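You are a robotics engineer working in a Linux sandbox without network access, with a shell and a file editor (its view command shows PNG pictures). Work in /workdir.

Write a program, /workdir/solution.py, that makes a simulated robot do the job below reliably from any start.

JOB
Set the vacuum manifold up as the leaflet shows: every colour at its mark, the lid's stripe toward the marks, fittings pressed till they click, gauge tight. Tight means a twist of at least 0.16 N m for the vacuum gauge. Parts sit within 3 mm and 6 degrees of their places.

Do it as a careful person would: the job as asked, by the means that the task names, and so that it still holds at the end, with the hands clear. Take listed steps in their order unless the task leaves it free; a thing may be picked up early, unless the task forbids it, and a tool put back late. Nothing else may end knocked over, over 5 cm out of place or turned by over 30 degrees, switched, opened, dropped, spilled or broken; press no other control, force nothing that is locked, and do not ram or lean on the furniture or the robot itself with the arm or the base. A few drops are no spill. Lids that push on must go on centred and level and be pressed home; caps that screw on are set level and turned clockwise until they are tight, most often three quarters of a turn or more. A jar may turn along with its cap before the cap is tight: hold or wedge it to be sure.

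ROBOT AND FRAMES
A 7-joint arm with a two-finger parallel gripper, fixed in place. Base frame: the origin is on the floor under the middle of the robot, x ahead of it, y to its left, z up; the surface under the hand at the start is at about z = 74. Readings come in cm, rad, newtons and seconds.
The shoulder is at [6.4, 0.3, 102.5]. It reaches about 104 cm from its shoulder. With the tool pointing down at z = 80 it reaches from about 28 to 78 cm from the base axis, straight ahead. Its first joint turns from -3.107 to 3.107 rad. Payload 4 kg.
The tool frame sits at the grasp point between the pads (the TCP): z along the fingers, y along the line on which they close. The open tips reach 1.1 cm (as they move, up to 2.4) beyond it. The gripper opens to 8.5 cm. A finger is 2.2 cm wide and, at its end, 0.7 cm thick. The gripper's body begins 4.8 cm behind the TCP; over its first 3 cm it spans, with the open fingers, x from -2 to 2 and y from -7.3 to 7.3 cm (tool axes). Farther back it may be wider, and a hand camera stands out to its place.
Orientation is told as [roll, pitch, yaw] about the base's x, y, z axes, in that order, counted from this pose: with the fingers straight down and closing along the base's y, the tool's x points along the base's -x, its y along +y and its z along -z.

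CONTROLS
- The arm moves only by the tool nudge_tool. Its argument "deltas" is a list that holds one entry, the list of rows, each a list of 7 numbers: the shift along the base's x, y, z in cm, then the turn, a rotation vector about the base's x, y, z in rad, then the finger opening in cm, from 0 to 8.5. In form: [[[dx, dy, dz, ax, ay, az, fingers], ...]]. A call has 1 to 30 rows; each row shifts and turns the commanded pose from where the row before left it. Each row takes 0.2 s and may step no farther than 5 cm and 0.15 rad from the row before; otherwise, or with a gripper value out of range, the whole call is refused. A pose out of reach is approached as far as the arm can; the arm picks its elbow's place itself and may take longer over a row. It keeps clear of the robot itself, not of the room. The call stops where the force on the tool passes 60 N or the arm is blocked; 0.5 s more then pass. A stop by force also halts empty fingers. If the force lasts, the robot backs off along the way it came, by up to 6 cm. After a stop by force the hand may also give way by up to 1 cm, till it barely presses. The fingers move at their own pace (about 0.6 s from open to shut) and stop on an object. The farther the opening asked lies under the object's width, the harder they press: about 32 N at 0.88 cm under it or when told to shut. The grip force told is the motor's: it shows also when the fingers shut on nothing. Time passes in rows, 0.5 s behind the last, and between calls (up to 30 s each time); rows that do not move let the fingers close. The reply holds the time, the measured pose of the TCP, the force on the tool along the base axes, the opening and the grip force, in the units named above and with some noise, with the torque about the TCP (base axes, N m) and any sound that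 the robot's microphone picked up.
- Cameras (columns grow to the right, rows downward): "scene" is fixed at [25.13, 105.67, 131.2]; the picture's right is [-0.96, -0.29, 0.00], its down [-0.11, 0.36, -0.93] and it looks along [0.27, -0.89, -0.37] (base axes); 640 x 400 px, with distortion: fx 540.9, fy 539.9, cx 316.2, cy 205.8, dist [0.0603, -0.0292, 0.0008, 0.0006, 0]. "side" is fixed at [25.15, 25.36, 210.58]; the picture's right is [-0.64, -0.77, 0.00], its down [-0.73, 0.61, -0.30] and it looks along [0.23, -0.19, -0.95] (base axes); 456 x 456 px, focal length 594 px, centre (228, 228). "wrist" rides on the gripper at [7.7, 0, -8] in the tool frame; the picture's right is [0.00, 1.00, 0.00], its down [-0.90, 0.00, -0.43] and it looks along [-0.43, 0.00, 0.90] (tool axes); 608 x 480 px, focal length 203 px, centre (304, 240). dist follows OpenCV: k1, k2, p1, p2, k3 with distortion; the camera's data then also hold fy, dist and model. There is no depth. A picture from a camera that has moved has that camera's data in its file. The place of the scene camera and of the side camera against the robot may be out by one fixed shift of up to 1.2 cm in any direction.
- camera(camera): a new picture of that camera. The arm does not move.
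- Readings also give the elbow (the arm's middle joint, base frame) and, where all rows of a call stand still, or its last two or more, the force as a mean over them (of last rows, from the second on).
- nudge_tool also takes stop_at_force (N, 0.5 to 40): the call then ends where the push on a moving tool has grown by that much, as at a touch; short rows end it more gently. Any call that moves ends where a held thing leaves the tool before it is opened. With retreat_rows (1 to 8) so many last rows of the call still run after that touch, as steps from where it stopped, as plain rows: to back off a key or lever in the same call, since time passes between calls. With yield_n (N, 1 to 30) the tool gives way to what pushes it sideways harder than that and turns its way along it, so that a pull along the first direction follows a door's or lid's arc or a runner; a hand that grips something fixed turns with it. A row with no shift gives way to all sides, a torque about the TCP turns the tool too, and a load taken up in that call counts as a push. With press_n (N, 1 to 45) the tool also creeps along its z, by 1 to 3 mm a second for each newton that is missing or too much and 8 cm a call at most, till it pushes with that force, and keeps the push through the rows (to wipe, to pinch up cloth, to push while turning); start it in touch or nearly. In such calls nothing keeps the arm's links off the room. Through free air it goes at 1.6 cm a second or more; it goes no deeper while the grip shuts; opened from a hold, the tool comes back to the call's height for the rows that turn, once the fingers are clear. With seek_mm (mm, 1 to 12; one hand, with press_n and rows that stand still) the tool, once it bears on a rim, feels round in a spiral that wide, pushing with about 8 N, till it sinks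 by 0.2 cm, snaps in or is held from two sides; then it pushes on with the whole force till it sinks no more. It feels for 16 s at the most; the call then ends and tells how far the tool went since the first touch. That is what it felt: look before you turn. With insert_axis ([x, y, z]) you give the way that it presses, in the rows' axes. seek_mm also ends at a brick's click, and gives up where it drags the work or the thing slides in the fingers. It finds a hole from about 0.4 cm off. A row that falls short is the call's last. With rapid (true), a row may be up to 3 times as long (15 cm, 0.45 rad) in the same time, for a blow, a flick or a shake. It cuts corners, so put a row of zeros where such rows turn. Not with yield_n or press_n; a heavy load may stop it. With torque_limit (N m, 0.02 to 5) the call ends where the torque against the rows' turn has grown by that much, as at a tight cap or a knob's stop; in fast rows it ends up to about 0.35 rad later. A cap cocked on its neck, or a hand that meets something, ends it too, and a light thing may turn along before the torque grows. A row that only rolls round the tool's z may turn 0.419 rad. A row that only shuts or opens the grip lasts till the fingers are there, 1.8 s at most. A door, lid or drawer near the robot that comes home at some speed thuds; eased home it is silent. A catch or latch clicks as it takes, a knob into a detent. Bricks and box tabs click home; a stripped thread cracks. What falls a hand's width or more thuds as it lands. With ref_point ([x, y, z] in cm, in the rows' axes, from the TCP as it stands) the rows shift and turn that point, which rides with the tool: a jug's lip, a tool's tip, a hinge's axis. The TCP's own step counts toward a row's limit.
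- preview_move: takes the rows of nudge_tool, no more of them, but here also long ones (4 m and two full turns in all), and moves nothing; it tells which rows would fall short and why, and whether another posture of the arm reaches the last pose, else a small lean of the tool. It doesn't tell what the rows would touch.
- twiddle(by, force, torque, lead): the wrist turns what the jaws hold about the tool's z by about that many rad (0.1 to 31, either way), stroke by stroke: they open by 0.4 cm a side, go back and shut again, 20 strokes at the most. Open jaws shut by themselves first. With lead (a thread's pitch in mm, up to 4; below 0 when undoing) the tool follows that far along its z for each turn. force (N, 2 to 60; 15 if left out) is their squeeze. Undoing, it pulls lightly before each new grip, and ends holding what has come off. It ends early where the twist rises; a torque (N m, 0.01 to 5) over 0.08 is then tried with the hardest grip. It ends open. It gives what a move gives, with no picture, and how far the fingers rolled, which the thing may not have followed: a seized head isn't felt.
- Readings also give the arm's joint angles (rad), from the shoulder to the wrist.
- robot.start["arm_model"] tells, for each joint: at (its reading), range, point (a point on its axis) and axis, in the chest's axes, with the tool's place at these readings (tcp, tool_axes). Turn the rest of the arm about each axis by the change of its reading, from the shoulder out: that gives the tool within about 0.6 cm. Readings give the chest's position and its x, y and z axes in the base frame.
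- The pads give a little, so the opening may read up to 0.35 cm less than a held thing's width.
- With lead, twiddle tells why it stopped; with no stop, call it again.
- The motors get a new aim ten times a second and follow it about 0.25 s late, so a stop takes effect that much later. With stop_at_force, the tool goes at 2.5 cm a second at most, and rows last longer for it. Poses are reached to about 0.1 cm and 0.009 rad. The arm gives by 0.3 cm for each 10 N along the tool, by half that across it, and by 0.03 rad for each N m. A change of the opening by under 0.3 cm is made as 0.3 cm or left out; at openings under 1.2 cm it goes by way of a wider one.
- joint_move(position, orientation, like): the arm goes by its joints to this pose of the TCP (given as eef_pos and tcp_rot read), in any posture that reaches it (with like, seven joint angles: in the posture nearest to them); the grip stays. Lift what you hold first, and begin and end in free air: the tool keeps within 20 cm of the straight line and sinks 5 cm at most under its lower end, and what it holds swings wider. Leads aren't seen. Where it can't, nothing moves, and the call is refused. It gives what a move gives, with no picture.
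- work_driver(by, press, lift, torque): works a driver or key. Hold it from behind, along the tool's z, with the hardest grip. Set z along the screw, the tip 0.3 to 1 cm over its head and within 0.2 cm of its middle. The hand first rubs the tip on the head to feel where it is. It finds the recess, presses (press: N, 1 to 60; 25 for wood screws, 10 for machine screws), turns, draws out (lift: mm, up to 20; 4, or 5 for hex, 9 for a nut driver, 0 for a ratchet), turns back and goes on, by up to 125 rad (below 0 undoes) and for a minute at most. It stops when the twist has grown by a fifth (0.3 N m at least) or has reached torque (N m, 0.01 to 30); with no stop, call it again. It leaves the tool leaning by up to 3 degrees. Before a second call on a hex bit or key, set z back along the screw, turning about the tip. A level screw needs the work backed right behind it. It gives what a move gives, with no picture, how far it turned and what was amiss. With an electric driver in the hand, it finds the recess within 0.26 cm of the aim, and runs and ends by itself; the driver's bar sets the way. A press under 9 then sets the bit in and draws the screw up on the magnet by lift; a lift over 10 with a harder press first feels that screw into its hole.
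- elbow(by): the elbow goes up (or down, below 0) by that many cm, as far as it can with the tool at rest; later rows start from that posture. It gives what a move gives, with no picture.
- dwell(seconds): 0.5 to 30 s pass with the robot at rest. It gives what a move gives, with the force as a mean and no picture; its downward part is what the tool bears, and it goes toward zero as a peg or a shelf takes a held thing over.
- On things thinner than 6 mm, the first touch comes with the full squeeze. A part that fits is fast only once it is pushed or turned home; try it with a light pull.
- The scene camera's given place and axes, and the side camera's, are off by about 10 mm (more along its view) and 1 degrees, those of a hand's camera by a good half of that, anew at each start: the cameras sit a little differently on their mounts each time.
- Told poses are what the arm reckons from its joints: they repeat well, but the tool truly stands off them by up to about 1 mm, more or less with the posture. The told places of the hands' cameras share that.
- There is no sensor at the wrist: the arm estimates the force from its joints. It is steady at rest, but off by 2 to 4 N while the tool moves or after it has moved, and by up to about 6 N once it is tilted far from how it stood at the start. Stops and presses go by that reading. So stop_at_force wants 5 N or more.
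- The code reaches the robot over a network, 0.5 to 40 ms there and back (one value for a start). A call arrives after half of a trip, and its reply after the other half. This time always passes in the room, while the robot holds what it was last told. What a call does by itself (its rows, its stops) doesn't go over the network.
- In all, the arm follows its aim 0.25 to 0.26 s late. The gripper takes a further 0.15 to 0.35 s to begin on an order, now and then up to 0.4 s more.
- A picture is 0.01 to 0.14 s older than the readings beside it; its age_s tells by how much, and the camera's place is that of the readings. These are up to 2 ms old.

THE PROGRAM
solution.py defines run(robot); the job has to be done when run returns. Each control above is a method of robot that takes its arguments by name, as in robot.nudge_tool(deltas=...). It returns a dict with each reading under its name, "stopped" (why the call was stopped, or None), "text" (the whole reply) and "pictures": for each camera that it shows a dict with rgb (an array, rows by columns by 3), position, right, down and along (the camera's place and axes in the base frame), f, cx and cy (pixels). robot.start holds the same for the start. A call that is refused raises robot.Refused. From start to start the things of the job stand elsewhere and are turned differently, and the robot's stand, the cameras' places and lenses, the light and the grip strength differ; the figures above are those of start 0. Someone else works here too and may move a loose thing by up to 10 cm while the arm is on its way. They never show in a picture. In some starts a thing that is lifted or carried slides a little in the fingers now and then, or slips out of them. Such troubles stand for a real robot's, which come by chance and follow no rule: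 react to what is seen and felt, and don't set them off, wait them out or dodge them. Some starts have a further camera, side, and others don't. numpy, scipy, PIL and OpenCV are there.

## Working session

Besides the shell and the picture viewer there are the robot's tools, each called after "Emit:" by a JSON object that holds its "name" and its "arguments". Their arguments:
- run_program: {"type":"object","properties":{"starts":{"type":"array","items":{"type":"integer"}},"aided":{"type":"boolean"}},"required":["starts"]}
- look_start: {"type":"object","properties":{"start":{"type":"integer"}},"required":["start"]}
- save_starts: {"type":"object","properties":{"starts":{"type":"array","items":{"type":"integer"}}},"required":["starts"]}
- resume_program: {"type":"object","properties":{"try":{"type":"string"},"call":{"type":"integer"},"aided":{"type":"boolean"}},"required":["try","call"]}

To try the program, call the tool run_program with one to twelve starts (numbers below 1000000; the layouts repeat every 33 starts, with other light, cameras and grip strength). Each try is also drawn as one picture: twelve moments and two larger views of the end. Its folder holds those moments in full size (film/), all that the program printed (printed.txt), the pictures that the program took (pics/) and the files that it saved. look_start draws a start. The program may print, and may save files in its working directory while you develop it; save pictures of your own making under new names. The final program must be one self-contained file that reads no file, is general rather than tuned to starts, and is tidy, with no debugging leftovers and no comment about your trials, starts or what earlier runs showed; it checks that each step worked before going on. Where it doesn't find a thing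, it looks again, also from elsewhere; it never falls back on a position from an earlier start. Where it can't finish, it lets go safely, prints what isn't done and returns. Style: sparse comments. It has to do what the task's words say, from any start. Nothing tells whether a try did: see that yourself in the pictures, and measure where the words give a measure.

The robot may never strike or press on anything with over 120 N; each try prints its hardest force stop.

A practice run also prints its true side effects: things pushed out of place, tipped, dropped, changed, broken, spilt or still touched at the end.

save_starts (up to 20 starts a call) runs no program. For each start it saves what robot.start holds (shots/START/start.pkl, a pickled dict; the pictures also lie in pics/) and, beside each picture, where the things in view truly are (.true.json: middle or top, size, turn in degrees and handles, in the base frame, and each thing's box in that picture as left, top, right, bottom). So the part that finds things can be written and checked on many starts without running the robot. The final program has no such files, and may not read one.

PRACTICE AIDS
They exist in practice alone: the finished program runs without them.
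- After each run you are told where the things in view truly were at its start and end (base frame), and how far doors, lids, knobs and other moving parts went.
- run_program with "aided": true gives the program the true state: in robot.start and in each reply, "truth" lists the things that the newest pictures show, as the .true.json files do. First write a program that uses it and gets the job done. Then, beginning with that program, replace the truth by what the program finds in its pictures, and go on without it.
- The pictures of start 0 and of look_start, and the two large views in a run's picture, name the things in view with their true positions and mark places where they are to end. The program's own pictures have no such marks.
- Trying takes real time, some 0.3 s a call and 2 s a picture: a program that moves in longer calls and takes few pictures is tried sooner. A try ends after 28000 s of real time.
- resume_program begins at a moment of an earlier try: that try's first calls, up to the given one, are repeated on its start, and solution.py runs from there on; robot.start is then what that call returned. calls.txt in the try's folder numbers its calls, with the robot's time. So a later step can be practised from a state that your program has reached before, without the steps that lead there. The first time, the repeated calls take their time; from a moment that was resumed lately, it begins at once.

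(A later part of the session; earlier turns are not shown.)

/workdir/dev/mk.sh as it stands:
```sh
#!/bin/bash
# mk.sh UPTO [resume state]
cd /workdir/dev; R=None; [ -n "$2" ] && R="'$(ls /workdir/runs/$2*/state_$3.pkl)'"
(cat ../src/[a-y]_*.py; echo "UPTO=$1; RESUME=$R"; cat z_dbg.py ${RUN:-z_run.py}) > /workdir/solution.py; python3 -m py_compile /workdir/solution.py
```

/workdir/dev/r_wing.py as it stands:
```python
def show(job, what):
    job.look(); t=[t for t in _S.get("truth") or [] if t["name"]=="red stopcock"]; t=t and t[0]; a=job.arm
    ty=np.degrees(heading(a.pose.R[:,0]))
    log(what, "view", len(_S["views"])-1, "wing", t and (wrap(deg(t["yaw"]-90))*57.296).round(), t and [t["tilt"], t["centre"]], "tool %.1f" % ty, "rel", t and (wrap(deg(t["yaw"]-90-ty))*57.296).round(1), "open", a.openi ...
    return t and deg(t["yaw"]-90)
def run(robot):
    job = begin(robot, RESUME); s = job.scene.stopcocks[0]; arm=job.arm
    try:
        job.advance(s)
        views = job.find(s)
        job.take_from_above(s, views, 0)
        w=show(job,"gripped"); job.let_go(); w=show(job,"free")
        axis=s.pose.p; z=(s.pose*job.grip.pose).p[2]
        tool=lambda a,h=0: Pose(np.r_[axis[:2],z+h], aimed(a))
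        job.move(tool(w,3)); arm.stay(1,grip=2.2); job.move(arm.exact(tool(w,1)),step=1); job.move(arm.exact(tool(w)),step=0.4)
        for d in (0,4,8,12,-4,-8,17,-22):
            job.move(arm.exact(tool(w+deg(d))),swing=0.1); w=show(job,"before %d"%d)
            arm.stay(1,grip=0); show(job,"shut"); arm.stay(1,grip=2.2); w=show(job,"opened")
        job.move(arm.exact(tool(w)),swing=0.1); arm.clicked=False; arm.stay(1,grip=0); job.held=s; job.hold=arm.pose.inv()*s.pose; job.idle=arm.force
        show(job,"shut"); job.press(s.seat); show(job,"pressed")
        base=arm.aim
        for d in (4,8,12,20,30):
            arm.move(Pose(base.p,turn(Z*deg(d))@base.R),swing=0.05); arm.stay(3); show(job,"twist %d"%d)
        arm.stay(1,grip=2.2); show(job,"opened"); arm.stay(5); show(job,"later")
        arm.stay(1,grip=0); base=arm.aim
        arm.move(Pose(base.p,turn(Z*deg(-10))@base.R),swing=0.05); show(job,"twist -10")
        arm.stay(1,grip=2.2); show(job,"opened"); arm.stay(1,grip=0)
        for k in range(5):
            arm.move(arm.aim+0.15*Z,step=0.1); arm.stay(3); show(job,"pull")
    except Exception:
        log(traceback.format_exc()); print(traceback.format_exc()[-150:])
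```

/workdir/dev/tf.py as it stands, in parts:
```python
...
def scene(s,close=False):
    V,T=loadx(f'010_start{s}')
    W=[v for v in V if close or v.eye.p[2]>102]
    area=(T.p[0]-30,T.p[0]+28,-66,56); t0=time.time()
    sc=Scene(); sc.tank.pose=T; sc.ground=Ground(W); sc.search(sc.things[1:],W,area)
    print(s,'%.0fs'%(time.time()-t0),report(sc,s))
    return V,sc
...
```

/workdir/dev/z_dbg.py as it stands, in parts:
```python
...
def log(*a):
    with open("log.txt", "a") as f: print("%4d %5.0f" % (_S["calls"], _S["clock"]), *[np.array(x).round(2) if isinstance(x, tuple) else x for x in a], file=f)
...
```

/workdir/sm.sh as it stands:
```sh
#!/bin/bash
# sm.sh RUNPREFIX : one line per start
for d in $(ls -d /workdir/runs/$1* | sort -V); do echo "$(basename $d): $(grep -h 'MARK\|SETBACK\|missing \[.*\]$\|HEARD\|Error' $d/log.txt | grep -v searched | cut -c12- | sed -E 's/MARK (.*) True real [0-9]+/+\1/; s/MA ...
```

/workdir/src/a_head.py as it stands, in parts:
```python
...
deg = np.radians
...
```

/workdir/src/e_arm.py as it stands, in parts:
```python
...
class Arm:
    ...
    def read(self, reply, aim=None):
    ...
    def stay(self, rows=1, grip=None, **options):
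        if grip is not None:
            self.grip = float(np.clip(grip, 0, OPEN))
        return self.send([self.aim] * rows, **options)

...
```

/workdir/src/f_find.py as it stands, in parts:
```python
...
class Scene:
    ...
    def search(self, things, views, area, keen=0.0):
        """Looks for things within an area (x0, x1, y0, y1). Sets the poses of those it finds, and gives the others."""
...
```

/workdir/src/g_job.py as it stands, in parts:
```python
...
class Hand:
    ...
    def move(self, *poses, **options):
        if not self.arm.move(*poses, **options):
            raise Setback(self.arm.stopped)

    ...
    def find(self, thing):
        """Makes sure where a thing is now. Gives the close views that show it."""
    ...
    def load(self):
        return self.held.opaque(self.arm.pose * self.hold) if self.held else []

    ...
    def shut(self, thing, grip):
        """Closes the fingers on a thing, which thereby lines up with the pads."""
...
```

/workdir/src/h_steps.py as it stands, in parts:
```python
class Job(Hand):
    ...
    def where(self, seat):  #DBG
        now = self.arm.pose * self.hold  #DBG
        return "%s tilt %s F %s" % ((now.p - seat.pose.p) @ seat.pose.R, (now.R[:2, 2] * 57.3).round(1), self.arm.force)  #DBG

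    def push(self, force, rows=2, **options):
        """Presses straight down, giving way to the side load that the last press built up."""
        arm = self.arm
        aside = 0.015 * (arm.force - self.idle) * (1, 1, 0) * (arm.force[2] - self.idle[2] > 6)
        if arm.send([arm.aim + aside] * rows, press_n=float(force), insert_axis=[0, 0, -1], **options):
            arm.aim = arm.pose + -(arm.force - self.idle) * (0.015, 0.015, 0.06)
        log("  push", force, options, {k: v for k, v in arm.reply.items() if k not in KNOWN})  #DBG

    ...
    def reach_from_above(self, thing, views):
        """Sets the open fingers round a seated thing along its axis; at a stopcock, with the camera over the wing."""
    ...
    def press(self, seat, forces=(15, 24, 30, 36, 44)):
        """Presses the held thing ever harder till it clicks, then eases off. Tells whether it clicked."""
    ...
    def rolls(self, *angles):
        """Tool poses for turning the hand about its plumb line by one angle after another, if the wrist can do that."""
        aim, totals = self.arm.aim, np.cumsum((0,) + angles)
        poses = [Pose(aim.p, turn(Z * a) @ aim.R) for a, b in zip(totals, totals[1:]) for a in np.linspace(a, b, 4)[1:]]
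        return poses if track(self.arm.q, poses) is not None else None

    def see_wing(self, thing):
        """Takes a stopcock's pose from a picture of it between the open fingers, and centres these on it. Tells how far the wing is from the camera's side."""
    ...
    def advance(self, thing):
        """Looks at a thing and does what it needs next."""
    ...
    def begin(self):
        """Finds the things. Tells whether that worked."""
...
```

Emit:
{"name": "run_program", "arguments": {"starts": [0,2,4,9,12,15,22], "aided": true}}

```text
start 0: the program ran to its end; ended at 273 s after 92 calls; force stops 0; side effects: none; picture: runs/032_start0/film.png
truly, at the start (base frame, cm): manifold tank middle [70.7, -9.4, 79.1], turned -94.0 degrees; collection rack middle [71.8, -41.3, 79.0], turned 79.0 degrees; manifold lid middle [63.7, -44.2, 76.4], turned -94.0 degrees; red collection tube middle [71.7, 24.7, 79.2], turned -90.0 degrees; yellow collection tube middle [71.7, 12.1, 79.2], turned -90.0 degrees; green collection tube middle [71.7, 20.5, 79.2], turned -90.0 degrees; blue collection tube middle [71.7, 28.9, 79.2], turned -90.0 degrees; purple collection tube middle [71.7, 16.3, 79.2], turned -90.0 degrees; red stopcock middle [48.8, 20.8, 74.5], turned -149.0 degrees; red filter column middle [49.0, 28.2, 75.5], turned -108.0 degrees; yellow stopcock middle [53.1, 18.2, 75.6], turned -45.0 degrees; yellow filter column middle [66.5, 13.4, 75.9], turned 12.0 degrees; green stopcock middle [68.1, 22.1, 75.6], turned 59.0 degrees; green filter column middle [67.9, 29.9, 75.8], turned -173.0 degrees; blanking plug middle [51.6, -22.0, 74.6], turned -13.0 degrees; blue stopcock middle [48.6, 13.8, 74.5], turned -173.0 degrees
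truly, at the end (base frame, cm): manifold tank middle [70.7, -9.4, 79.1], turned -94.0 degrees; collection rack middle [71.8, -41.3, 79.0], turned 79.0 degrees; manifold lid middle [63.7, -44.2, 76.4], turned -94.0 degrees; red collection tube middle [71.7, 24.7, 79.2], turned -90.0 degrees; yellow collection tube middle [71.7, 12.1, 79.2], turned -90.0 degrees; green collection tube middle [71.7, 20.5, 79.2], turned -90.0 degrees; blue collection tube middle [71.7, 28.9, 79.2], turned -90.0 degrees; purple collection tube middle [71.7, 16.3, 79.2], turned -90.0 degrees; red stopcock middle [48.8, 20.8, 74.5], turned -149.0 degrees; red filter column middle [49.0, 28.2, 75.5], turned -108.0 degrees; yellow stopcock middle [53.1, 18.2, 75.6], turned -45.0 degrees; yellow filter column middle [66.5, 13.4, 75.9], turned 12.0 degrees; green stopcock middle [68.1, 22.1, 75.6], turned 59.0 degrees; green filter column middle [67.9, 29.9, 75.8], turned -173.0 degrees; blanking plug middle [51.6, -22.0, 74.6], turned -13.0 degrees; blue stopcock middle [48.6, 13.8, 74.5], turned -173.0 degrees
Not done: gauge, rack, red tube, yellow tube, green tube, blue tube, purple tube, lid, red stopcock, yellow stopcock, green stopcock, blue stopcock, purple stopcock, plug, red column, yellow column, green column, blue column, purple column

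start 2: the program ran to its end; ended at 1594 s after 991 calls; force stops 0; side effects: none; picture: runs/032_start2/film.png
truly, at the start (base frame, cm): manifold tank middle [60.8, 5.9, 79.1], turned -102.0 degrees; collection rack middle [65.9, -32.9, 78.9], turned 3.0 degrees; manifold lid middle [54.8, -24.7, 76.4], turned 3.0 degrees; red collection tube middle [61.7, 39.7, 79.2], turned -90.0 degrees; yellow collection tube middle [61.7, 27.1, 79.2], turned -90.0 degrees; green collection tube middle [61.7, 35.5, 79.2], turned -90.0 degrees; blue collection tube middle [61.7, 43.9, 79.2], turned -90.0 degrees; purple collection tube middle [61.7, 31.3, 79.2], turned -90.0 degrees; red stopcock middle [39.0, 39.8, 74.5], turned 179.0 degrees; red filter column middle [49.8, 39.2, 75.9], turned -32.0 degrees; yellow stopcock middle [56.4, 32.8, 75.8], turned -40.0 degrees; yellow filter column middle [53.7, 43.9, 78.9], turned -90.0 degrees; green stopcock middle [48.7, 45.3, 75.6], turned 66.0 degrees; green filter column middle [35.9, 31.1, 74.8], turned -4.0 degrees; blanking plug middle [48.0, -0.8, 74.6], turned 38.0 degrees; blue stopcock middle [48.7, 30.5, 75.6], turned 93.0 degrees
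truly, at the end (base frame, cm): manifold tank middle [60.8, 5.9, 79.1], turned -102.0 degrees; collection rack middle [61.9, 8.9, 79.3], turned 78.0 degrees; manifold lid middle [61.7, 8.9, 84.9], turned -102.0 degrees; red collection tube middle [63.8, 17.0, 79.5], turned 33.0 degrees; yellow collection tube middle [63.1, 13.8, 79.5], turned 107.0 degrees; green collection tube middle [62.4, 10.5, 79.5], turned -12.0 degrees; blue collection tube middle [60.9, 4.2, 79.5], turned -132.0 degrees; purple collection tube middle [60.1, 0.8, 79.5], turned -148.0 degrees; red stopcock middle [63.2, 17.0, 87.1], turned -102.0 degrees; red filter column middle [63.5, 17.0, 91.4], turned -147.0 degrees; yellow stopcock middle [62.5, 13.8, 87.1], turned -103.0 degrees; yellow filter column middle [62.8, 13.7, 91.4], turned -177.0 degrees; green stopcock middle [61.8, 10.6, 87.1], turned -103.0 degrees; green filter column middle [62.1, 10.5, 91.4], turned -42.0 degrees; blanking plug middle [61.4, 7.3, 86.7], turned 150.0 degrees; blue stopcock middle [60.4, 4.1, 87.1], turned -101.0 degrees
The manifold is set up.

start 4: the program ran to its end; ended at 2960 s after 1797 calls; force stops 0; side effects: none; picture: runs/032_start4/film.png
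truly, at the start (base frame, cm): manifold tank middle [60.8, 5.2, 79.1], turned -91.0 degrees; collection rack middle [68.5, -31.3, 79.0], turned -127.0 degrees; manifold lid middle [55.1, -31.6, 76.4], turned -82.0 degrees; red collection tube middle [61.7, 39.7, 79.2], turned -90.0 degrees; yellow collection tube middle [61.7, 27.1, 79.2], turned -90.0 degrees; green collection tube middle [61.7, 35.5, 79.2], turned -90.0 degrees; blue collection tube middle [61.7, 43.9, 79.2], turned -90.0 degrees; purple collection tube middle [61.7, 31.3, 79.2], turned -90.0 degrees; red stopcock middle [37.5, 35.2, 74.5], turned 17.0 degrees; red filter column middle [56.9, 26.5, 75.9], turned 158.0 degrees; yellow stopcock middle [61.9, 47.8, 74.9], turned 90.0 degrees; yellow filter column middle [53.7, 43.9, 78.9], turned -90.0 degrees; green stopcock middle [50.2, 36.0, 75.6], turned -58.0 degrees; green filter column middle [57.7, 46.2, 75.9], turned -11.0 degrees; blanking plug middle [47.8, -3.5, 74.6], turned -2.0 degrees; blue stopcock middle [48.7, 42.0, 75.6], turned 2.0 degrees
truly, at the end (base frame, cm): manifold tank middle [60.8, 5.2, 79.1], turned -91.0 degrees; collection rack middle [61.3, 8.5, 79.3], turned -91.0 degrees; manifold lid middle [61.1, 8.4, 84.9], turned -91.0 degrees; red collection tube middle [61.5, 16.8, 79.5], turned -19.0 degrees; yellow collection tube middle [61.5, 13.4, 79.5], turned -120.0 degrees; green collection tube middle [61.4, 10.2, 79.5], turned 179.0 degrees; blue collection tube middle [61.2, 3.6, 79.5], turned 64.0 degrees; purple collection tube middle [61.2, 0.3, 79.5], turned 89.0 degrees; red stopcock middle [61.0, 16.6, 87.1], turned -90.0 degrees; red filter column middle [61.3, 16.6, 91.4], turned 83.0 degrees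; yellow stopcock middle [64.7, 5.1, 75.6], turned -1.0 degrees; yellow filter column middle [53.6, 43.9, 78.9], turned -91.0 degrees; green stopcock middle [60.9, 10.0, 87.1], turned -90.0 degrees; green filter column middle [61.9, 35.7, 78.8], turned -165.0 degrees; blanking plug middle [61.1, 6.7, 86.7], turned 155.0 degrees; blue stopcock middle [60.8, 3.4, 87.1], turned -89.0 degrees
Not done: yellow stopcock, yellow column, green column

start 9: the program ran to its end; ended at 2354 s after 1537 calls; force stops 0; side effects: none; picture: runs/032_start9/film.png
truly, at the start (base frame, cm): manifold tank middle [61.7, -0.3, 79.1], turned -92.0 degrees; collection rack middle [65.5, -29.1, 79.0], turned -81.0 degrees; manifold lid middle [55.0, -30.6, 76.4], turned -96.0 degrees; red collection tube middle [61.7, 34.7, 79.2], turned -90.0 degrees; yellow collection tube middle [61.7, 22.1, 79.2], turned -90.0 degrees; green collection tube middle [61.7, 30.5, 79.2], turned -90.0 degrees; blue collection tube middle [61.7, 38.9, 79.2], turned -90.0 degrees; purple collection tube middle [61.7, 26.3, 79.2], turned -90.0 degrees; red stopcock middle [43.4, 31.2, 75.6], turned 16.0 degrees; red filter column middle [43.1, 39.0, 75.8], turned 0.0 degrees; yellow stopcock middle [38.7, 21.2, 74.5], turned -180.0 degrees; yellow filter column middle [50.7, 31.9, 75.9], turned 169.0 degrees; green stopcock middle [49.0, 24.2, 75.6], turned 58.0 degrees; green filter column middle [57.5, 31.4, 75.9], turned 174.0 degrees; blanking plug middle [37.6, -21.4, 74.6], turned -137.0 degrees; blue stopcock middle [47.2, 44.2, 74.5], turned -2.0 degrees
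truly, at the end (base frame, cm): manifold tank middle [61.7, -0.3, 79.1], turned -92.0 degrees; collection rack middle [62.2, 2.9, 79.3], turned -92.0 degrees; manifold lid middle [62.1, 2.9, 84.9], turned -92.0 degrees; red collection tube middle [62.6, 11.2, 79.5], turned 43.0 degrees; yellow collection tube middle [62.3, 7.9, 79.5], turned 118.0 degrees; green collection tube middle [62.3, 4.5, 79.5], turned -2.0 degrees; blue collection tube middle [62.1, -2.1, 79.5], turned 103.0 degrees; purple collection tube middle [61.9, -5.5, 79.5], turned 43.0 degrees; red stopcock middle [62.1, 11.1, 87.1], turned -87.0 degrees; red filter column middle [62.4, 11.1, 91.4], turned -47.0 degrees; yellow stopcock middle [62.0, 7.8, 87.1], turned -92.0 degrees; yellow filter column middle [62.3, 7.8, 91.4], turned 23.0 degrees; green stopcock middle [61.8, 4.5, 87.1], turned -87.0 degrees; green filter column middle [62.1, 4.5, 91.4], turned -134.0 degrees; blanking plug middle [62.0, 1.2, 86.7], turned 169.0 degrees; blue stopcock middle [61.6, -2.1, 87.1], turned -93.0 degrees
The manifold is set up.

start 12: the program ran to its end; ended at 3360 s after 2149 calls; force stops 0; side effects: none; picture: runs/032_start12/film.png
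truly, at the start (base frame, cm): manifold tank middle [59.8, -10.0, 79.1], turned -100.0 degrees; collection rack middle [69.6, -46.3, 78.9], turned -29.0 degrees; manifold lid middle [54.0, -42.9, 76.4], turned -92.0 degrees; red collection tube middle [61.8, 24.8, 79.2], turned -96.0 degrees; yellow collection tube middle [60.5, 12.3, 79.2], turned -96.0 degrees; green collection tube middle [61.4, 20.6, 79.2], turned -96.0 degrees; blue collection tube middle [62.3, 29.0, 79.2], turned -96.0 degrees; purple collection tube middle [60.9, 16.5, 79.2], turned -96.0 degrees; red stopcock middle [62.8, 34.1, 74.5], turned 69.0 degrees; red filter column middle [57.0, 32.7, 75.8], turned 137.0 degrees; yellow stopcock middle [48.8, 21.5, 75.6], turned -72.0 degrees; yellow filter column middle [57.7, 25.0, 75.9], turned 153.0 degrees; green stopcock middle [56.1, 14.3, 75.6], turned 142.0 degrees; green filter column middle [37.7, 22.0, 74.8], turned -169.0 degrees; blanking plug middle [48.2, -18.8, 74.6], turned -92.0 degrees; blue stopcock middle [40.8, 25.7, 75.6], turned 116.0 degrees
truly, at the end (base frame, cm): manifold tank middle [59.8, -10.0, 79.1], turned -100.0 degrees; collection rack middle [60.8, -7.0, 79.3], turned -100.0 degrees; manifold lid middle [60.6, -7.0, 84.9], turned -100.0 degrees; red collection tube middle [62.2, 1.2, 79.5], turned 125.0 degrees; yellow collection tube middle [61.7, -2.1, 79.5], turned 110.0 degrees; green collection tube middle [61.0, -5.4, 79.5], turned -10.0 degrees; blue collection tube middle [60.0, -11.9, 79.5], turned 65.0 degrees; purple collection tube middle [59.4, -15.1, 79.5], turned 36.0 degrees; red stopcock middle [61.8, 1.2, 87.1], turned -102.0 degrees; red filter column middle [62.1, 1.1, 91.4], turned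 81.0 degrees; yellow stopcock middle [61.2, -2.0, 87.1], turned -103.0 degrees; yellow filter column middle [61.4, -2.1, 91.4], turned -24.0 degrees; green stopcock middle [60.6, -5.3, 87.1], turned -101.0 degrees; green filter column middle [60.9, -5.4, 91.4], turned 64.0 degrees; blanking plug middle [60.3, -8.6, 86.7], turned 157.0 degrees; blue stopcock middle [59.5, -11.8, 87.1], turned -99.0 degrees
Not done: purple column

start 15: the program ran to its end; ended at 1887 s after 1254 calls; force stops 0; side effects: none; picture: runs/032_start15/film.png
truly, at the start (base frame, cm): manifold tank middle [73.0, -15.0, 79.1], turned -98.0 degrees; collection rack middle [87.8, -49.8, 78.7], turned -137.0 degrees; manifold lid middle [69.6, -49.6, 76.4], turned -84.0 degrees; red collection tube middle [76.7, 19.7, 79.2], turned -90.0 degrees; yellow collection tube middle [76.7, 7.1, 79.2], turned -90.0 degrees; green collection tube middle [76.7, 15.5, 79.2], turned -90.0 degrees; blue collection tube middle [76.7, 23.9, 79.2], turned -90.0 degrees; purple collection tube middle [76.7, 11.3, 79.2], turned -90.0 degrees; red stopcock middle [51.0, 12.0, 74.5], turned -159.0 degrees; red filter column middle [64.8, 21.5, 75.9], turned -135.0 degrees; yellow stopcock middle [57.0, 21.6, 75.6], turned -46.0 degrees; yellow filter column middle [56.1, 7.1, 75.9], turned -46.0 degrees; green stopcock middle [60.4, 23.9, 77.1], turned -90.0 degrees; green filter column middle [72.2, 22.8, 75.9], turned 159.0 degrees; blanking plug middle [59.4, -22.2, 74.6], turned -36.0 degrees; blue stopcock middle [58.7, 14.8, 75.7], turned 0.0 degrees
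truly, at the end (base frame, cm): manifold tank middle [73.0, -15.0, 79.1], turned -98.0 degrees; collection rack middle [73.8, -12.0, 79.3], turned 82.0 degrees; manifold lid middle [73.7, -11.9, 84.9], turned -98.0 degrees; red collection tube middle [75.0, -3.8, 79.5], turned -23.0 degrees; yellow collection tube middle [74.5, -7.0, 79.5], turned -54.0 degrees; green collection tube middle [74.1, -10.4, 79.5], turned -143.0 degrees; blue collection tube middle [73.1, -16.8, 79.5], turned -83.0 degrees; purple collection tube middle [72.7, -20.2, 79.5], turned -39.0 degrees; red stopcock middle [74.6, -3.6, 87.1], turned -106.0 degrees; red filter column middle [68.7, 7.2, 78.9], turned 167.0 degrees; yellow stopcock middle [74.1, -7.0, 87.1], turned -92.0 degrees; yellow filter column middle [68.8, 15.4, 78.9], turned -143.0 degrees; green stopcock middle [73.7, -10.2, 87.1], turned -95.0 degrees; green filter column middle [68.7, 23.9, 78.9], turned -165.0 degrees; blanking plug middle [73.5, -13.5, 86.7], turned 166.0 degrees; blue stopcock middle [72.8, -16.7, 87.1], turned -106.0 degrees
Not done: gauge, red column, yellow column, green column, blue column, purple column

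start 22: the program ran to its end; ended at 3164 s after 1917 calls; force stops 0; side effects: column purple on the floor; picture: runs/032_start22/film.png
truly, at the start (base frame, cm): manifold tank middle [63.5, -5.7, 79.1], turned -88.0 degrees; collection rack middle [77.3, -42.9, 78.8], turned -172.0 degrees; manifold lid middle [60.8, -38.5, 76.4], turned -88.0 degrees; red collection tube middle [66.7, 29.7, 79.2], turned -90.0 degrees; yellow collection tube middle [66.7, 17.1, 79.2], turned -90.0 degrees; green collection tube middle [66.7, 25.5, 79.2], turned -90.0 degrees; blue collection tube middle [66.7, 33.9, 79.2], turned -90.0 degrees; purple collection tube middle [66.7, 21.3, 79.2], turned -90.0 degrees; red stopcock middle [53.3, 19.9, 75.6], turned 164.0 degrees; red filter column middle [61.4, 24.9, 75.9], turned 176.0 degrees; yellow stopcock middle [60.5, 38.2, 74.6], turned 123.0 degrees; yellow filter column middle [55.1, 27.0, 75.9], turned -176.0 degrees; green stopcock middle [44.6, 20.0, 74.5], turned -5.0 degrees; green filter column middle [58.7, 21.3, 78.9], turned -90.0 degrees; blanking plug middle [42.2, -16.2, 74.6], turned -111.0 degrees; blue stopcock middle [57.2, 39.4, 74.5], turned 47.0 degrees
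truly, at the end (base frame, cm): manifold tank middle [63.5, -5.7, 79.1], turned -89.0 degrees; collection rack middle [63.8, -2.4, 79.3], turned 92.0 degrees; manifold lid middle [63.7, -2.6, 84.9], turned -88.0 degrees; red collection tube middle [63.6, 5.9, 79.5], turned -43.0 degrees; yellow collection tube middle [63.7, 2.6, 79.5], turned 122.0 degrees; green collection tube middle [63.8, -0.7, 79.5], turned 162.0 degrees; blue collection tube middle [64.0, -7.4, 79.5], turned 92.0 degrees; purple collection tube middle [64.2, -10.7, 79.5], turned -134.0 degrees; red stopcock middle [63.2, 5.7, 87.1], turned -87.0 degrees; red filter column middle [63.5, 5.7, 91.4], turned 62.0 degrees; yellow stopcock middle [63.3, 2.4, 87.1], turned -88.0 degrees; yellow filter column middle [63.6, 2.4, 91.4], turned 106.0 degrees; green stopcock middle [63.4, -1.0, 87.1], turned -81.0 degrees; green filter column middle [63.7, -0.9, 91.4], turned 138.0 degrees; blanking plug middle [59.3, -11.1, 75.4], turned 9.0 degrees; blue stopcock middle [63.6, -7.6, 87.1], turned -77.0 degrees
Not done: plug, purple column
```

```bash
cd /workdir; awk 'NR%25==1' /tmp/mon.log | cut -c1-100; ./sm.sh 032
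```

```text
032_start0: S 121 missing ['pC'] 5x!no grip FAIL(gauge) 5x!no grip FAIL(rack) MARK end real 425  [425s]
032_start2: S 116 missing [] +gauge +rack +redT +yT +gT +bT +pT +lid ~snap +yS ~snap +pS ~snap +plug ~snap +redS ~snap +gS ~snap +bS ~snap +yC ~snap +redC ~snap +gC ~snap +pC ~snap +bC MARK end real 1780  [1780s]
032_start4: S 124 missing [] +gauge +rack +redT +yT +gT +bT +pT +lid ~snap +redS !not found ~snap +pS ~snap +gS ~snap +bS ~thud !no grip ~snap +plug 4x!no place to look from FAIL(yS) !not found ~thud ~snap +pC ~snap +bC ~thud 2x!no place to look from 2x!no grip ~snap +redC !no grip FAIL(yC) FAIL(gC) MARK end real 3458  [3458s]
032_start9: S 143 missing ['pC'] +gauge +rack +redT +yT +gT +bT +pT +lid ~snap +bS !it does not go in ~snap +plug !the held thing left the tool ~snap +yS ~thud !the held thing left the tool ~snap +redS ~snap +pS ~snap +gS ~snap +pC !it slides in the fingers ~snap +yC ~snap +gC ~snap +redC !it slides in the fingers ~snap +bC MARK end real 2788  [2788s]
032_start12: S 129 missing [] +gauge +rack +redT +yT +gT +bT +pT +lid ~snap +bS ~snap +gS ~snap +plug ~snap +redS ~snap +pS !the held thing left the tool ~snap +yS ~thud !no grip ~snap +gC ~snap +bC 2x~thud ~pop ~snap 2x~thud !the held thing left the tool ~snap +yC 2x~thud ~snap +redC 2x!not found FAIL(pC) MARK end real 4277  [4277s]
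032_start15: S 119 missing [] 5x!no grip from above FAIL(gauge) +rack +redT +yT +gT +bT +pT +lid !not found ~snap +redS ~snap +yS ~snap +pS ~snap +plug ~snap +bS ~snap +gS 3x!no grip !not found 20x!no grip FAIL(redC) FAIL(yC) FAIL(gC) FAIL(bC) FAIL(pC) MARK end real 2138  [2138s]
032_start22: S 139 missing [] +gauge !the held thing left the tool +rack +redT +yT +gT +bT +pT +lid ~snap +yS ~thud !not found ~snap +redS ~snap +gS !the held thing left the tool ~snap +pS ~snap +bS 2x!not found FAIL(plug) ~snap +gC ~snap +bC ~thud !the force on the tool changed by as much as was asked ~thud ~snap +yC !no grip !not found 3x!no grip !not found ~snap +redC FAIL(pC) MARK end real 3882  [3882s]awk: fatal: cannot open file `/tmp/mon.log' for reading: No such file or directory
```

```bash
cd /workdir/dev; cat > t5.py <<'E'
import pickle,re,sys,glob,numpy as np
w=lambda a:(a+180)%360-180
for d in sys.argv[1:]:
    d='/workdir/runs/'+d; S=pickle.load(open(d+'/views.pkl','rb')); k=0; name=None; rows=[]
    tr=lambda k,n:next((t for t in S[k]['truth'] or [] if t['name']==n),None)
    for l in open(d+'/log.txt'):
        m=re.search(r'look (\d+)$',l)
        if m: k=int(m.group(1))
        m=re.search(r'(\w+ stopcock) trouble',l)
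        if m: name=m.group(1)
        m=re.search(r'wing (\S+) \(was (\S+)\) score (\S+) (\d+)',l)
        if m:
            t=tr(k,name); R=S[k]['aim'][1]; ty=np.degrees(np.arctan2(R[1,0],R[0,0]))
            print(d[-7:],name[:3],k,'fit',m.group(1),'was',m.group(2),'tool %.0f'%ty,m.group(3),m.group(4),'err',t and round(w(float(m.group(1))-t['yaw']+90),1),end=' ')
        m=re.search(r'  turn (.*)',l)
        if m: print('turn',m.group(1),end=' ')
        if 'stopcock True' in l:
            T=S[k]['things']['tank'][0][1]; tk=np.degrees(np.arctan2(T[1,0],T[0,0]))
            t=next((tr(j,name) for j in range(k+1,len(S)) if tr(j,name)),None); print('=> %s'%(t and round(w(t['yaw']-tk))))
E
python3 t5.py 032_start{2,4,9,12,15,22}
```

```text
_start2 yel 86 fit 67.9 was 66.0 tool 66 0.56 135 err 0.9 turn 99.9 0.0 turn -0.2 0.0 => -1
_start2 pur 95 fit 107.2 was 107.3 tool 107 0.51 136 err None turn 60.7 -0.25 turn -0.1 -0.25 => None
_start2 red 116 fit 64.7 was 64.1 tool 64 0.64 136 err 0.7 turn 103.2 0.0 turn -0.2 0.0 => 0
_start2 gre 129 fit 36.5 was 36.1 tool 36 0.42 136 err 0.5 turn 131.4 0.0 turn -0.2 0.0 => -1
_start2 blu 138 fit 31.5 was 30.9 tool 31 0.43 138 err 0.5 turn 136.4 0.0 turn -0.3 0.0 => 1
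_start4 red 83 fit -17.0 was -18.2 tool -18 0.48 158 err 2.0 turn -163.6 0.5 turn -0.0 0.5 => 2
_start4 pur 152 fit -92.8 was -93.8 tool -94 0.42 158 err None turn -87.8 0.5 turn -0.0 0.5 => None
_start4 gre 165 fit 46.7 was 46.8 tool 47 0.43 158 err -0.3 turn 132.7 0.0 turn -0.2 0.0 => 1
_start4 blu 177 fit 60.2 was 64.1 tool 64 0.39 156 err -1.8 turn 119.2 0.0 turn -0.3 0.0 => 2
_start9 blu 83 fit 17.0 was 16.3 tool 16 0.35 157 err 1.0 turn 160.3 0.0 turn 0.1 0.0 => 0
_start9 yel 117 fit 43.5 was 43.1 tool 43 0.44 158 err 0.5 turn 133.8 0.0 turn -0.3 0.0 => 1
_start9 red 133 fit -67.1 was -68.9 tool -69 0.49 158 err 0.9 turn -115.6 0.75 turn 0.1 0.75 => 6
_start9 pur 147 fit 90.4 was 90.8 tool 91 0.35 159 err None turn 86.9 0.0 turn -0.5 0.0 => None
_start9 gre 162 fit 46.2 was 46.8 tool 47 0.32 158 err 0.2 turn 131.1 -0.25 turn -0.2 -0.25 => 6
start12 blu 89 fit 97.1 was 100.2 tool 100 0.25 154 err -0.9 turn 72.6 0.0 turn -0.0 0.0 => 1
start12 gre 101 fit 83.8 was 83.1 tool 83 0.29 155 err 0.8 turn 86.0 0.0 turn -0.7 0.0 => -1
start12 red 118 fit 25.3 was 23.7 tool 24 0.46 154 err 2.3 turn 144.5 0.0 turn -0.2 0.0 => -2
start12 pur 130 fit 99.9 was 102.8 tool 103 0.33 153 err None turn 69.9 -0.5 turn -0.5 -0.5 => None
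start12 yel 174 fit -93.6 was -95.4 tool -96 0.39 156 err 0.4 turn -96.6 0.0 turn 0.3 0.0 => -1
start15 red 133 fit 87.4 was 86.1 tool 86 0.55 151 err 1.4 turn 84.8 -0.5 turn -0.4 -0.5 => -9
start15 yel 142 fit 66.1 was 68.0 tool 68 0.55 152 err -1.9 turn 106.2 -0.25 turn -0.2 -0.25 => 6
start15 pur 151 fit 56.4 was 54.1 tool 54 0.56 151 err None turn 115.8 -0.5 turn -0.1 -0.5 => None
start15 blu 176 fit -14.5 was -15.8 tool -16 0.37 151 err 2.5 turn -173.2 0.25 turn 0.2 0.25 => -8
start15 gre 185 fit 129.1 was 128.3 tool 128 0.40 151 err 1.1 turn 43.2 -0.25 turn 0.4 -0.25 => 3
start22 yel 99 fit -104.6 was -105.2 tool -106 0.60 159 err 0.4 turn -73.5 0.0 turn -0.0 0.0 => 0
start22 red 170 fit 33.3 was 34.8 tool 35 0.56 159 err -0.7 turn 148.6 0.0 turn 0.1 0.0 => 1
start22 gre 182 fit 95.9 was 96.4 tool 96 0.37 159 err -0.1 turn 86.0 -0.25 turn -0.0 -0.25 => 7
start22 pur 197 fit 28.0 was 24.5 tool 24 0.41 159 err None turn 153.9 -0.5 turn -0.0 -0.5 => None
start22 blu 207 fit 61.5 was 65.5 tool 66 0.40 156 err -2.5 turn 120.3 -0.25 turn 0.4 -0.25 => 10
```

```bash
cd /workdir; for s in 9 15 22; do grep -h "  wing\|  shut\|pressed\|eased\|stopcock True" runs/032_start$s/log.txt | grep -A5 "  wing" | grep -v "^--" | sed -E 's/^ *[0-9]+ +[0-9]+ +//; s/score \S+ \S+//; s/\(was[^)]*\)//; s/ of 1.15 \S+//; s/None//; s/ +/ /g; s/ real.*//' | tr '\n' ' ' | sed 's/wing/\nwing/g' | cut -c1-330; done; grep -h "^1[0-9][0-9][0-9] \|^[0-9][0-9][0-9] " runs/032_start22/replies.txt | sed -n '/^'$(grep "  wing 61.5" runs/032_start22/log.txt | awk '{print $1}')' /,+9p' | sed -E 's/joint angles.*//' | cut -c1-260
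```

```text
wing 17.0 [-0.25 0.02 -5.18] shut 1.12 [0.8 0.4 1.2]  pressed 15 [ 0.11 -0.01 -0.06] tilt [-0.7 0. ] F [ 2.7 0. 15.2] pressed 24 [ 0.07 -0.01 -0.18] tilt [-0.8 0.2] F [ 0.2 -0.6 24.1] pressed 30 [ 0.12 0.03 -0.28] tilt [-1. 0.1] F [-0.2 0. 29.9] eased [ 0.12 -0.15 -0.12] tilt [-0.5 -0.1] F [ 3.7 -0.2 5.2] 
wing 43.5 [-0.27 -0.17 -5.16] shut 1.12 [ 0.4 1.1 -0.4]  pressed 15 [-0.12 -0.06 -0.02] tilt [-1.1 -0.5] F [ 3. 1.3 14.8] pressed 24 [-0.14 -0. -0.18] tilt [-1.3 -0.5] F [ 1.1 1.2 23.7] eased [-0.14 -0.05 -0.16] tilt [-1.1 -0.6] F [7.4 3.1 4.4] MARK yellow stopcock True 
wing -67.1 [-0.08 0.25 -5.2 ] shut 1.12 [-0.5 0.1 -0.3]  pressed 15 [-0.44 -0.06 0.01] tilt [-0.2 -0. ] F [-1.6 -0.5 14.1] pressed 24 [-0.46 -0.01 -0.13] tilt [-0.5 -0.2] F [-3.4 -0.9 24.5] eased [-0.43 -0.04 -0.13] tilt [-0.5 -0.1] F [4.1 0.2 3.4] MARK red stopcock True 
wing 90.4 [-0.05 -0.36 -5.11] shut 1.12 [0.9 1.2 0.6]  pressed 15 [ 0.48 0.01 -0.03] tilt [-0.4 0.5] F [-0.8 2.6 14.9] pressed 24 [ 0.43 0.04 -0.16] tilt [-0.7 0.5] F [-1.4 1.4 24.3] eased [ 0.43 -0.01 -0.13] tilt [-0.6 0.4] F [4. 2.5 3. ] MARK purple stopcock True 
wing 46.2 [-0.29 -0.23 -5.2 ] shut 1.07 [0.7 1.2 0.9]  pressed 15 [-0.02 0.02 -0.02] tilt [-0.7 -0.3] F [ 2. 2.9 15. ] pressed 24 [-0.01 0.06 -0.15] tilt [-1. -0.3] F [ 0.7 2.6 23.3] eased [-0. 0.02 -0.13] tilt [-0.8 -0.3] F [6.5 3. 4. ] MARK green stopcock True 

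wing 87.4 [ 0. 0.05 -4.63] shut 1.03 [ 1.6 1.6 -0.2]  pressed 15 [ 0.05 0.17 -0.06] tilt [-0.8 -0.2] F [-1.1 1.5 14.7] pressed 24 [ 0.06 0.25 -0.18] tilt [-1.2 -0.1] F [-1.1 0. 23.5] eased [ 0.07 0.22 -0.18] tilt [-0.7 -0. ] F [ 5.7 -1.1 3. ] MARK red stopcock True 
wing 66.1 [ 0.04 0. -4.63] shut 1.08 [ 2.4 -0.4 0.6]  pressed 15 [ 0.01 0.21 -0.02] tilt [-0.9 0.1] F [-2. -0.6 15.1] pressed 24 [ 0.05 0.23 -0.14] tilt [-1.3 0. ] F [-3.4 0.3 23.5] eased [ 0.05 0.2 -0.14] tilt [-0.8 0.1] F [3.5 0. 3.1] MARK yellow stopcock True 
wing 56.4 [ 0.05 0.03 -4.59] shut 1.08 [ 3.1 -0.9 1.6]  pressed 15 [-0.06 0.18 -0.02] tilt [-0.5 0.6] F [-0.9 0.1 15.3] pressed 24 [-0.05 0.22 -0.17] tilt [-0.7 0.7] F [-2.4 0.4 24.1] eased [-0.06 0.21 -0.17] tilt [-0.6 0.6] F [ 5.3 -1.8 6. ] MARK purple stopcock True 
wing -14.5 [ 0.03 0.04 -4.79] shut 1.03 [ 2.5 -0.8 1.8]  pressed 15 [-0. 0.21 -0.09] tilt [-0.9 0.5] F [-0.2 0.5 13.1] pressed 24 [-0.02 0.25 -0.22] tilt [-1.2 0.6] F [-3.8 1.9 23.2] eased [-0.02 0.19 -0.22] tilt [-0.8 0.4] F [4.9 0.4 2.8] MARK blue stopcock True 
wing 129.1 [-0.04 -0.09 -4.62] shut 1.08 [ 2.3 -0.4 -0.9]  pressed 15 [ 0.1 0.11 -0.04] tilt [-0.7 -0.1] F [-1.1 -1.9 15. ] pressed 24 [ 0.1 0.13 -0.18] tilt [-0.8 0.1] F [-4.2 -1.6 23.8] eased [ 0.12 0.09 -0.18] tilt [-0.5 0.1] F [ 3.5 -1.9 3.6] MARK green stopcock True 

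wing -104.6 [ 0.04 0.07 -4.77] shut 1.11 [-0.5 1.4 -0.5]  pressed 15 [-0.1 0.14 -0.03] tilt [-0.5 -0.1] F [-2. 0. 14.9] pressed 24 [-0.09 0.23 -0.22] tilt [-0.8 -0.3] F [-3.2 1.3 23.3] eased [-0.09 0.19 -0.22] tilt [-0.6 -0.1] F [2.3 0. 3.3] MARK yellow stopcock True 
wing 33.3 [-0.09 -0.09 -4.82] shut 1.11 [ 0. 1.7 -0.8]  pressed 15 [-0.03 0.14 -0.04] tilt [-0.7 -0.6] F [-1.8 1.9 14.7] pressed 24 [-0.04 0.25 -0.24] tilt [-1. -0.5] F [-4. 0.1 24.7] eased [-0.04 0.23 -0.23] tilt [-0.8 -0.6] F [2.8 2.9 3.2] MARK red stopcock True 
wing 95.9 [-0.03 -0.03 -4.81] shut 1.07 [ 0.5 2.1 -1.5]  pressed 15 [ 0.06 0.33 -0.08] tilt [-0.6 -0.3] F [-2.6 2.7 14.6] pressed 24 [ 0.07 0.43 -0.24] tilt [-1. -0.2] F [-4.4 1.9 23.2] eased [ 0.07 0.4 -0.24] tilt [-0.8 -0.2] F [2.6 2. 2.5] MARK green stopcock True 
wing 28.0 [ 0.01 -0.03 -4.68] shut 1.05 [0.4 2.9 1.3]  pressed 15 [ 0.05 0.11 -0.04] tilt [ 0. -0.] F [-4.9 3.3 15.1] pressed 24 [ 0.04 0.09 -0.14] tilt [-0.1 0. ] F [-6.6 4.4 23.8] eased [ 0.04 0.09 -0.13] tilt [-0.1 0. ] F [1.7 2.5 3.4] MARK purple stopcock True 
wing 61.5 [-0.04 0. -4.92] shut 1.07 [-0.9 -0.1 0.1]  pressed 15 [-0.04 0.37 -0.05] tilt [-0.6 -0.1] F [-2.4 0.9 14.6] pressed 24 [-0.01 0.48 -0.15] tilt [-1. 0.] F [-3. -0.8 23.6] pressed 30 [ 0.02 0.45 -0.31] tilt [-1. 0.] F [-5.3 0.2 29.8] eased [-0.03 0.3 -0.33] tilt [-0.7 -0.1] F [3.3 0.1 2.5] 
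864 camera {'camera': 'wrist'} 0 taken
865 nudge_tool {} 1 clock: 1533.8 | eef_pos: [63.74, -7.56, 90.51] | tcp_rot: [-0.002, 0.0, -1.995] | force: [-0.8, 0.9, -1.6] | torque: [-0.11, -0.15, -0.03] | opening: 2.25 | gripper_force: 0.1 | 
866 nudge_tool {} 3 clock: 1535.0 | eef_pos: [63.77, -7.49, 90.41] | tcp_rot: [0.007, 0.002, -2.246] | force: [-1.0, 0.1, -0.1] | torque: [-0.04, -0.1, 0.08] | opening: 2.25 | gripper_force: 0.1 | 
867 nudge_tool {} 1 clock: 1536.1 | eef_pos: [63.78, -7.53, 90.45] | tcp_rot: [0.007, 0.002, -2.244] | force: [-0.9, -0.1, 0.1] | mean force: [-0.92, 0.04, -0.05] | torque: [-0.04, -0.08, 0.1] | opening: 1.07 | gripper_force: 35.8 | 
868 nudge_tool {} 18 clock: 1540.2 | eef_pos: [63.76, -7.58, 90.51] | tcp_rot: [0.005, 0.0, -0.15] | force: [-0.6, 0.5, -2.5] | torque: [-0.17, -0.16, 0.06] | opening: 1.07 | gripper_force: 35.6 | 
869 nudge_tool {'press_n': 15.0, 'insert_axis': [0, 0, -1]} 7 clock: 1542.2 | eef_pos: [63.89, -7.56, 90.4] | tcp_rot: [0.004, -0.008, -0.15] | force: [-2.4, 0.9, 14.6] | mean force: [-2.18, 0.74, 12.13] | torque: [-0.21, 0.0, 0.1] | opening: 1.05 | gripper_fo
870 nudge_tool {'press_n': 24.0, 'insert_axis': [0, 0, -1]} 7 clock: 1544.1 | eef_pos: [63.97, -7.57, 90.3] | tcp_rot: [0.002, -0.016, -0.152] | force: [-3.0, -0.8, 23.6] | mean force: [-2.93, -0.62, 22.87] | torque: [-0.07, 0.22, 0.14] | opening: 1.05 | gripp
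871 nudge_tool {'press_n': 30.0, 'insert_axis': [0, 0, -1]} 7 clock: 1546.0 | eef_pos: [63.94, -7.6, 90.14] | tcp_rot: [0.002, -0.016, -0.15] | force: [-5.3, 0.2, 29.8] | mean force: [-4.64, 0.14, 29.46] | torque: [-0.17, 0.25, 0.2] | opening: 1.05 | gripper_f
872 nudge_tool {'press_n': 3.0, 'insert_axis': [0, 0, -1]} 8 clock: 1548.2 | eef_pos: [63.82, -7.57, 90.12] | tcp_rot: [0.004, -0.009, -0.152] | force: [3.3, 0.1, 2.5] | mean force: [3.34, 0.09, 4.72] | torque: [-0.09, -0.11, 0.16] | opening: 1.05 | gripper_fo
873 nudge_tool {} 1 clock: 1549.7 | eef_pos: [63.81, -7.56, 90.12] | tcp_rot: [0.004, -0.01, -0.152] | force: [0.6, -0.2, 0.2] | mean force: [0.53, 0.01, 0.38] | torque: [0.05, 0.1, 0.17] | opening: 1.85 | gripper_force: 0.1 | 
```

```bash
cd /workdir/dev; python3 - <<'E'
s=open('r_wing.py').read()
s=s[:s.index('def run(')]+'''def run(robot):
    job = begin(robot, RESUME); s = job.scene.stopcocks[0]; arm=job.arm
    try:
        job.advance(s)
        views = job.find(s)
        grip = job.reach_from_above(s, views)
        for k,(first,goal) in enumerate([(-0.25,100),(0,-20),(-0.25,130),(0.25,-10),(-0.5,150),(0,30),(-0.25,170)]):
            for _ in range(3):
                aside = job.see_wing(s)
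                if abs(aside)<0.1: break
                job.move(*job.rolls(aside))
            w=show(job,"START %s"%first)
            if first: job.move(*job.rolls(first))
            job.failed.append(0); job.shut(s, grip); show(job,"shut")
            job.move(*job.rolls(deg(goal)-w)); show(job,"turned")
            job.idle=arm.force
            if k<6:
                job.push(13,7); log(job.where(s.seat)); show(job,"pressed"); job.push(3,8)
            else: job.press(s.seat); show(job,"clicked")
            s.pose=arm.pose*job.hold; job.held=None
            arm.stay(1,grip=2.25); arm.aim=arm.pose
    except Exception:
        log(traceback.format_exc()); print(traceback.format_exc()[-150:])
'''
open('r_wing.py','w').write(s)
E
RUN=r_wing.py ./mk.sh 56 026_start7 310
```

```text
(no output)
```

Emit:
{"name": "resume_program", "arguments": {"try": "026_start7", "call": 310, "aided": true}}

```text
start 7: the program ran to its end; ended at 725 s after 56 calls; force stops 0; side effects: cock red is still touched; picture: runs/033_start7/film.png
truly, at the start (base frame, cm): manifold tank middle [63.6, 0.6, 79.1], turned -84.0 degrees; collection rack middle [71.4, -31.2, 79.0], turned -92.0 degrees; manifold lid middle [60.0, -32.4, 76.4], turned -101.0 degrees; red collection tube middle [66.7, 34.7, 79.2], turned -90.0 degrees; yellow collection tube middle [66.7, 22.1, 79.2], turned -90.0 degrees; green collection tube middle [66.7, 30.5, 79.2], turned -90.0 degrees; blue collection tube middle [66.7, 38.9, 79.2], turned -90.0 degrees; purple collection tube middle [66.7, 26.3, 79.2], turned -90.0 degrees; red stopcock middle [50.4, 22.1, 77.1], turned -90.0 degrees; red filter column middle [63.3, 37.8, 75.9], turned -29.0 degrees; yellow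 stopcock middle [40.5, 30.9, 74.5], turned 169.0 degrees; yellow filter column middle [47.7, 37.4, 75.9], turned -9.0 degrees; green stopcock middle [46.7, 24.0, 75.6], turned 163.0 degrees; green filter column middle [63.2, 24.3, 75.9], turned -164.0 degrees; blanking plug middle [52.3, -22.3, 75.7], turned -100.0 degrees; blue stopcock middle [62.5, 30.0, 75.6], turned -47.0 degrees
truly, at the end (base frame, cm): manifold tank middle [63.5, 0.6, 79.1], turned -85.0 degrees; collection rack middle [63.4, 3.9, 79.3], turned -85.0 degrees; manifold lid middle [63.5, 3.8, 84.9], turned -85.0 degrees; red collection tube middle [62.5, 12.2, 79.5], turned -130.0 degrees; yellow collection tube middle [62.9, 8.9, 79.5], turned 66.0 degrees; green collection tube middle [63.2, 5.6, 79.5], turned -174.0 degrees; blue collection tube middle [63.8, -1.0, 79.5], turned -55.0 degrees; purple collection tube middle [64.1, -4.2, 79.5], turned 96.0 degrees; red stopcock middle [62.7, 12.3, 87.2], turned -170.0 degrees; red filter column middle [63.3, 37.8, 75.9], turned -28.0 degrees; yellow stopcock middle [40.5, 30.9, 74.5], turned 169.0 degrees; yellow filter column middle [47.7, 37.4, 75.9], turned -9.0 degrees; green stopcock middle [46.7, 24.0, 75.6], turned 163.0 degrees; green filter column middle [63.2, 24.3, 75.9], turned -164.0 degrees; blanking plug middle [52.3, -22.5, 75.7], turned -91.0 degrees; blue stopcock middle [62.5, 30.0, 75.6], turned -47.0 degrees
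l)-w)); show(job,"turned")
    ~~~~~~~~^^^^^^^^^^^^^^^^^^^^^^^^^
TypeError: <run_path>.Hand.move() argument after * must be an iterable, not NoneType
```

```bash
cd /workdir/dev; python3 - <<'E'
s=open('r_wing.py').read()
s=s.replace("[(-0.25,100),(0,-20),(-0.25,130),(0.25,-10),(-0.5,150),(0,30),(-0.25,170)]","[(-0.25,1),(0,-1),(-0.25,1),(0.25,-1),(-0.5,1),(0,-1),(-0.25,1)]")
s=s.replace("job.move(*job.rolls(*next","XX").replace("job.move(*job.rolls(deg(goal)-w))","job.move(*next(filter(None,(job.rolls(deg(goal*a)) for a in (120,100,-120,80,-100)))))")
s=s.replace("if first: job.move(*job.rolls(first))","if first: job.move(*job.rolls(first) or job.rolls(-first))").replace("job.move(*job.rolls(aside))","job.move(*job.rolls(aside) or [arm.aim])")
open('r_wing.py','w').write(s)
E
RUN=r_wing.py ./mk.sh 56 026_start7 310
```

```text
(no output)
```

Emit:
{"name": "resume_program", "arguments": {"try": "026_start7", "call": 310, "aided": true}}

```text
start 7: the program ran to its end; ended at 796 s after 133 calls; force stops 0; side effects: none; picture: runs/034_start7/film.png
truly, at the start (base frame, cm): manifold tank middle [63.6, 0.6, 79.1], turned -84.0 degrees; collection rack middle [71.4, -31.2, 79.0], turned -92.0 degrees; manifold lid middle [60.0, -32.4, 76.4], turned -101.0 degrees; red collection tube middle [66.7, 34.7, 79.2], turned -90.0 degrees; yellow collection tube middle [66.7, 22.1, 79.2], turned -90.0 degrees; green collection tube middle [66.7, 30.5, 79.2], turned -90.0 degrees; blue collection tube middle [66.7, 38.9, 79.2], turned -90.0 degrees; purple collection tube middle [66.7, 26.3, 79.2], turned -90.0 degrees; red stopcock middle [50.4, 22.1, 77.1], turned -90.0 degrees; red filter column middle [63.3, 37.8, 75.9], turned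 -29.0 degrees; yellow stopcock middle [40.5, 30.9, 74.5], turned 169.0 degrees; yellow filter column middle [47.7, 37.4, 75.9], turned -9.0 degrees; green stopcock middle [46.7, 24.0, 75.6], turned 163.0 degrees; green filter column middle [63.2, 24.3, 75.9], turned -164.0 degrees; blanking plug middle [52.3, -22.3, 75.7], turned -100.0 degrees; blue stopcock middle [62.5, 30.0, 75.6], turned -47.0 degrees
truly, at the end (base frame, cm): manifold tank middle [63.5, 0.6, 79.1], turned -85.0 degrees; collection rack middle [63.4, 3.9, 79.3], turned -85.0 degrees; manifold lid middle [63.5, 3.7, 84.9], turned -85.0 degrees; red collection tube middle [62.5, 12.2, 79.5], turned -130.0 degrees; yellow collection tube middle [62.9, 8.9, 79.5], turned 66.0 degrees; green collection tube middle [63.2, 5.6, 79.5], turned -174.0 degrees; blue collection tube middle [63.8, -1.0, 79.5], turned -55.0 degrees; purple collection tube middle [64.1, -4.2, 79.5], turned 96.0 degrees; red stopcock middle [62.9, 11.7, 87.1], turned 42.0 degrees; red filter column middle [63.3, 37.8, 75.9], turned -28.0 degrees; yellow stopcock middle [40.5, 30.9, 74.5], turned 169.0 degrees; yellow filter column middle [47.7, 37.4, 75.9], turned -9.0 degrees; green stopcock middle [46.7, 24.0, 75.6], turned 163.0 degrees; green filter column middle [63.2, 24.3, 75.9], turned -164.0 degrees; blanking plug middle [52.3, -22.5, 75.7], turned -91.0 degrees; blue stopcock middle [62.5, 30.0, 75.6], turned -47.0 degrees
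```

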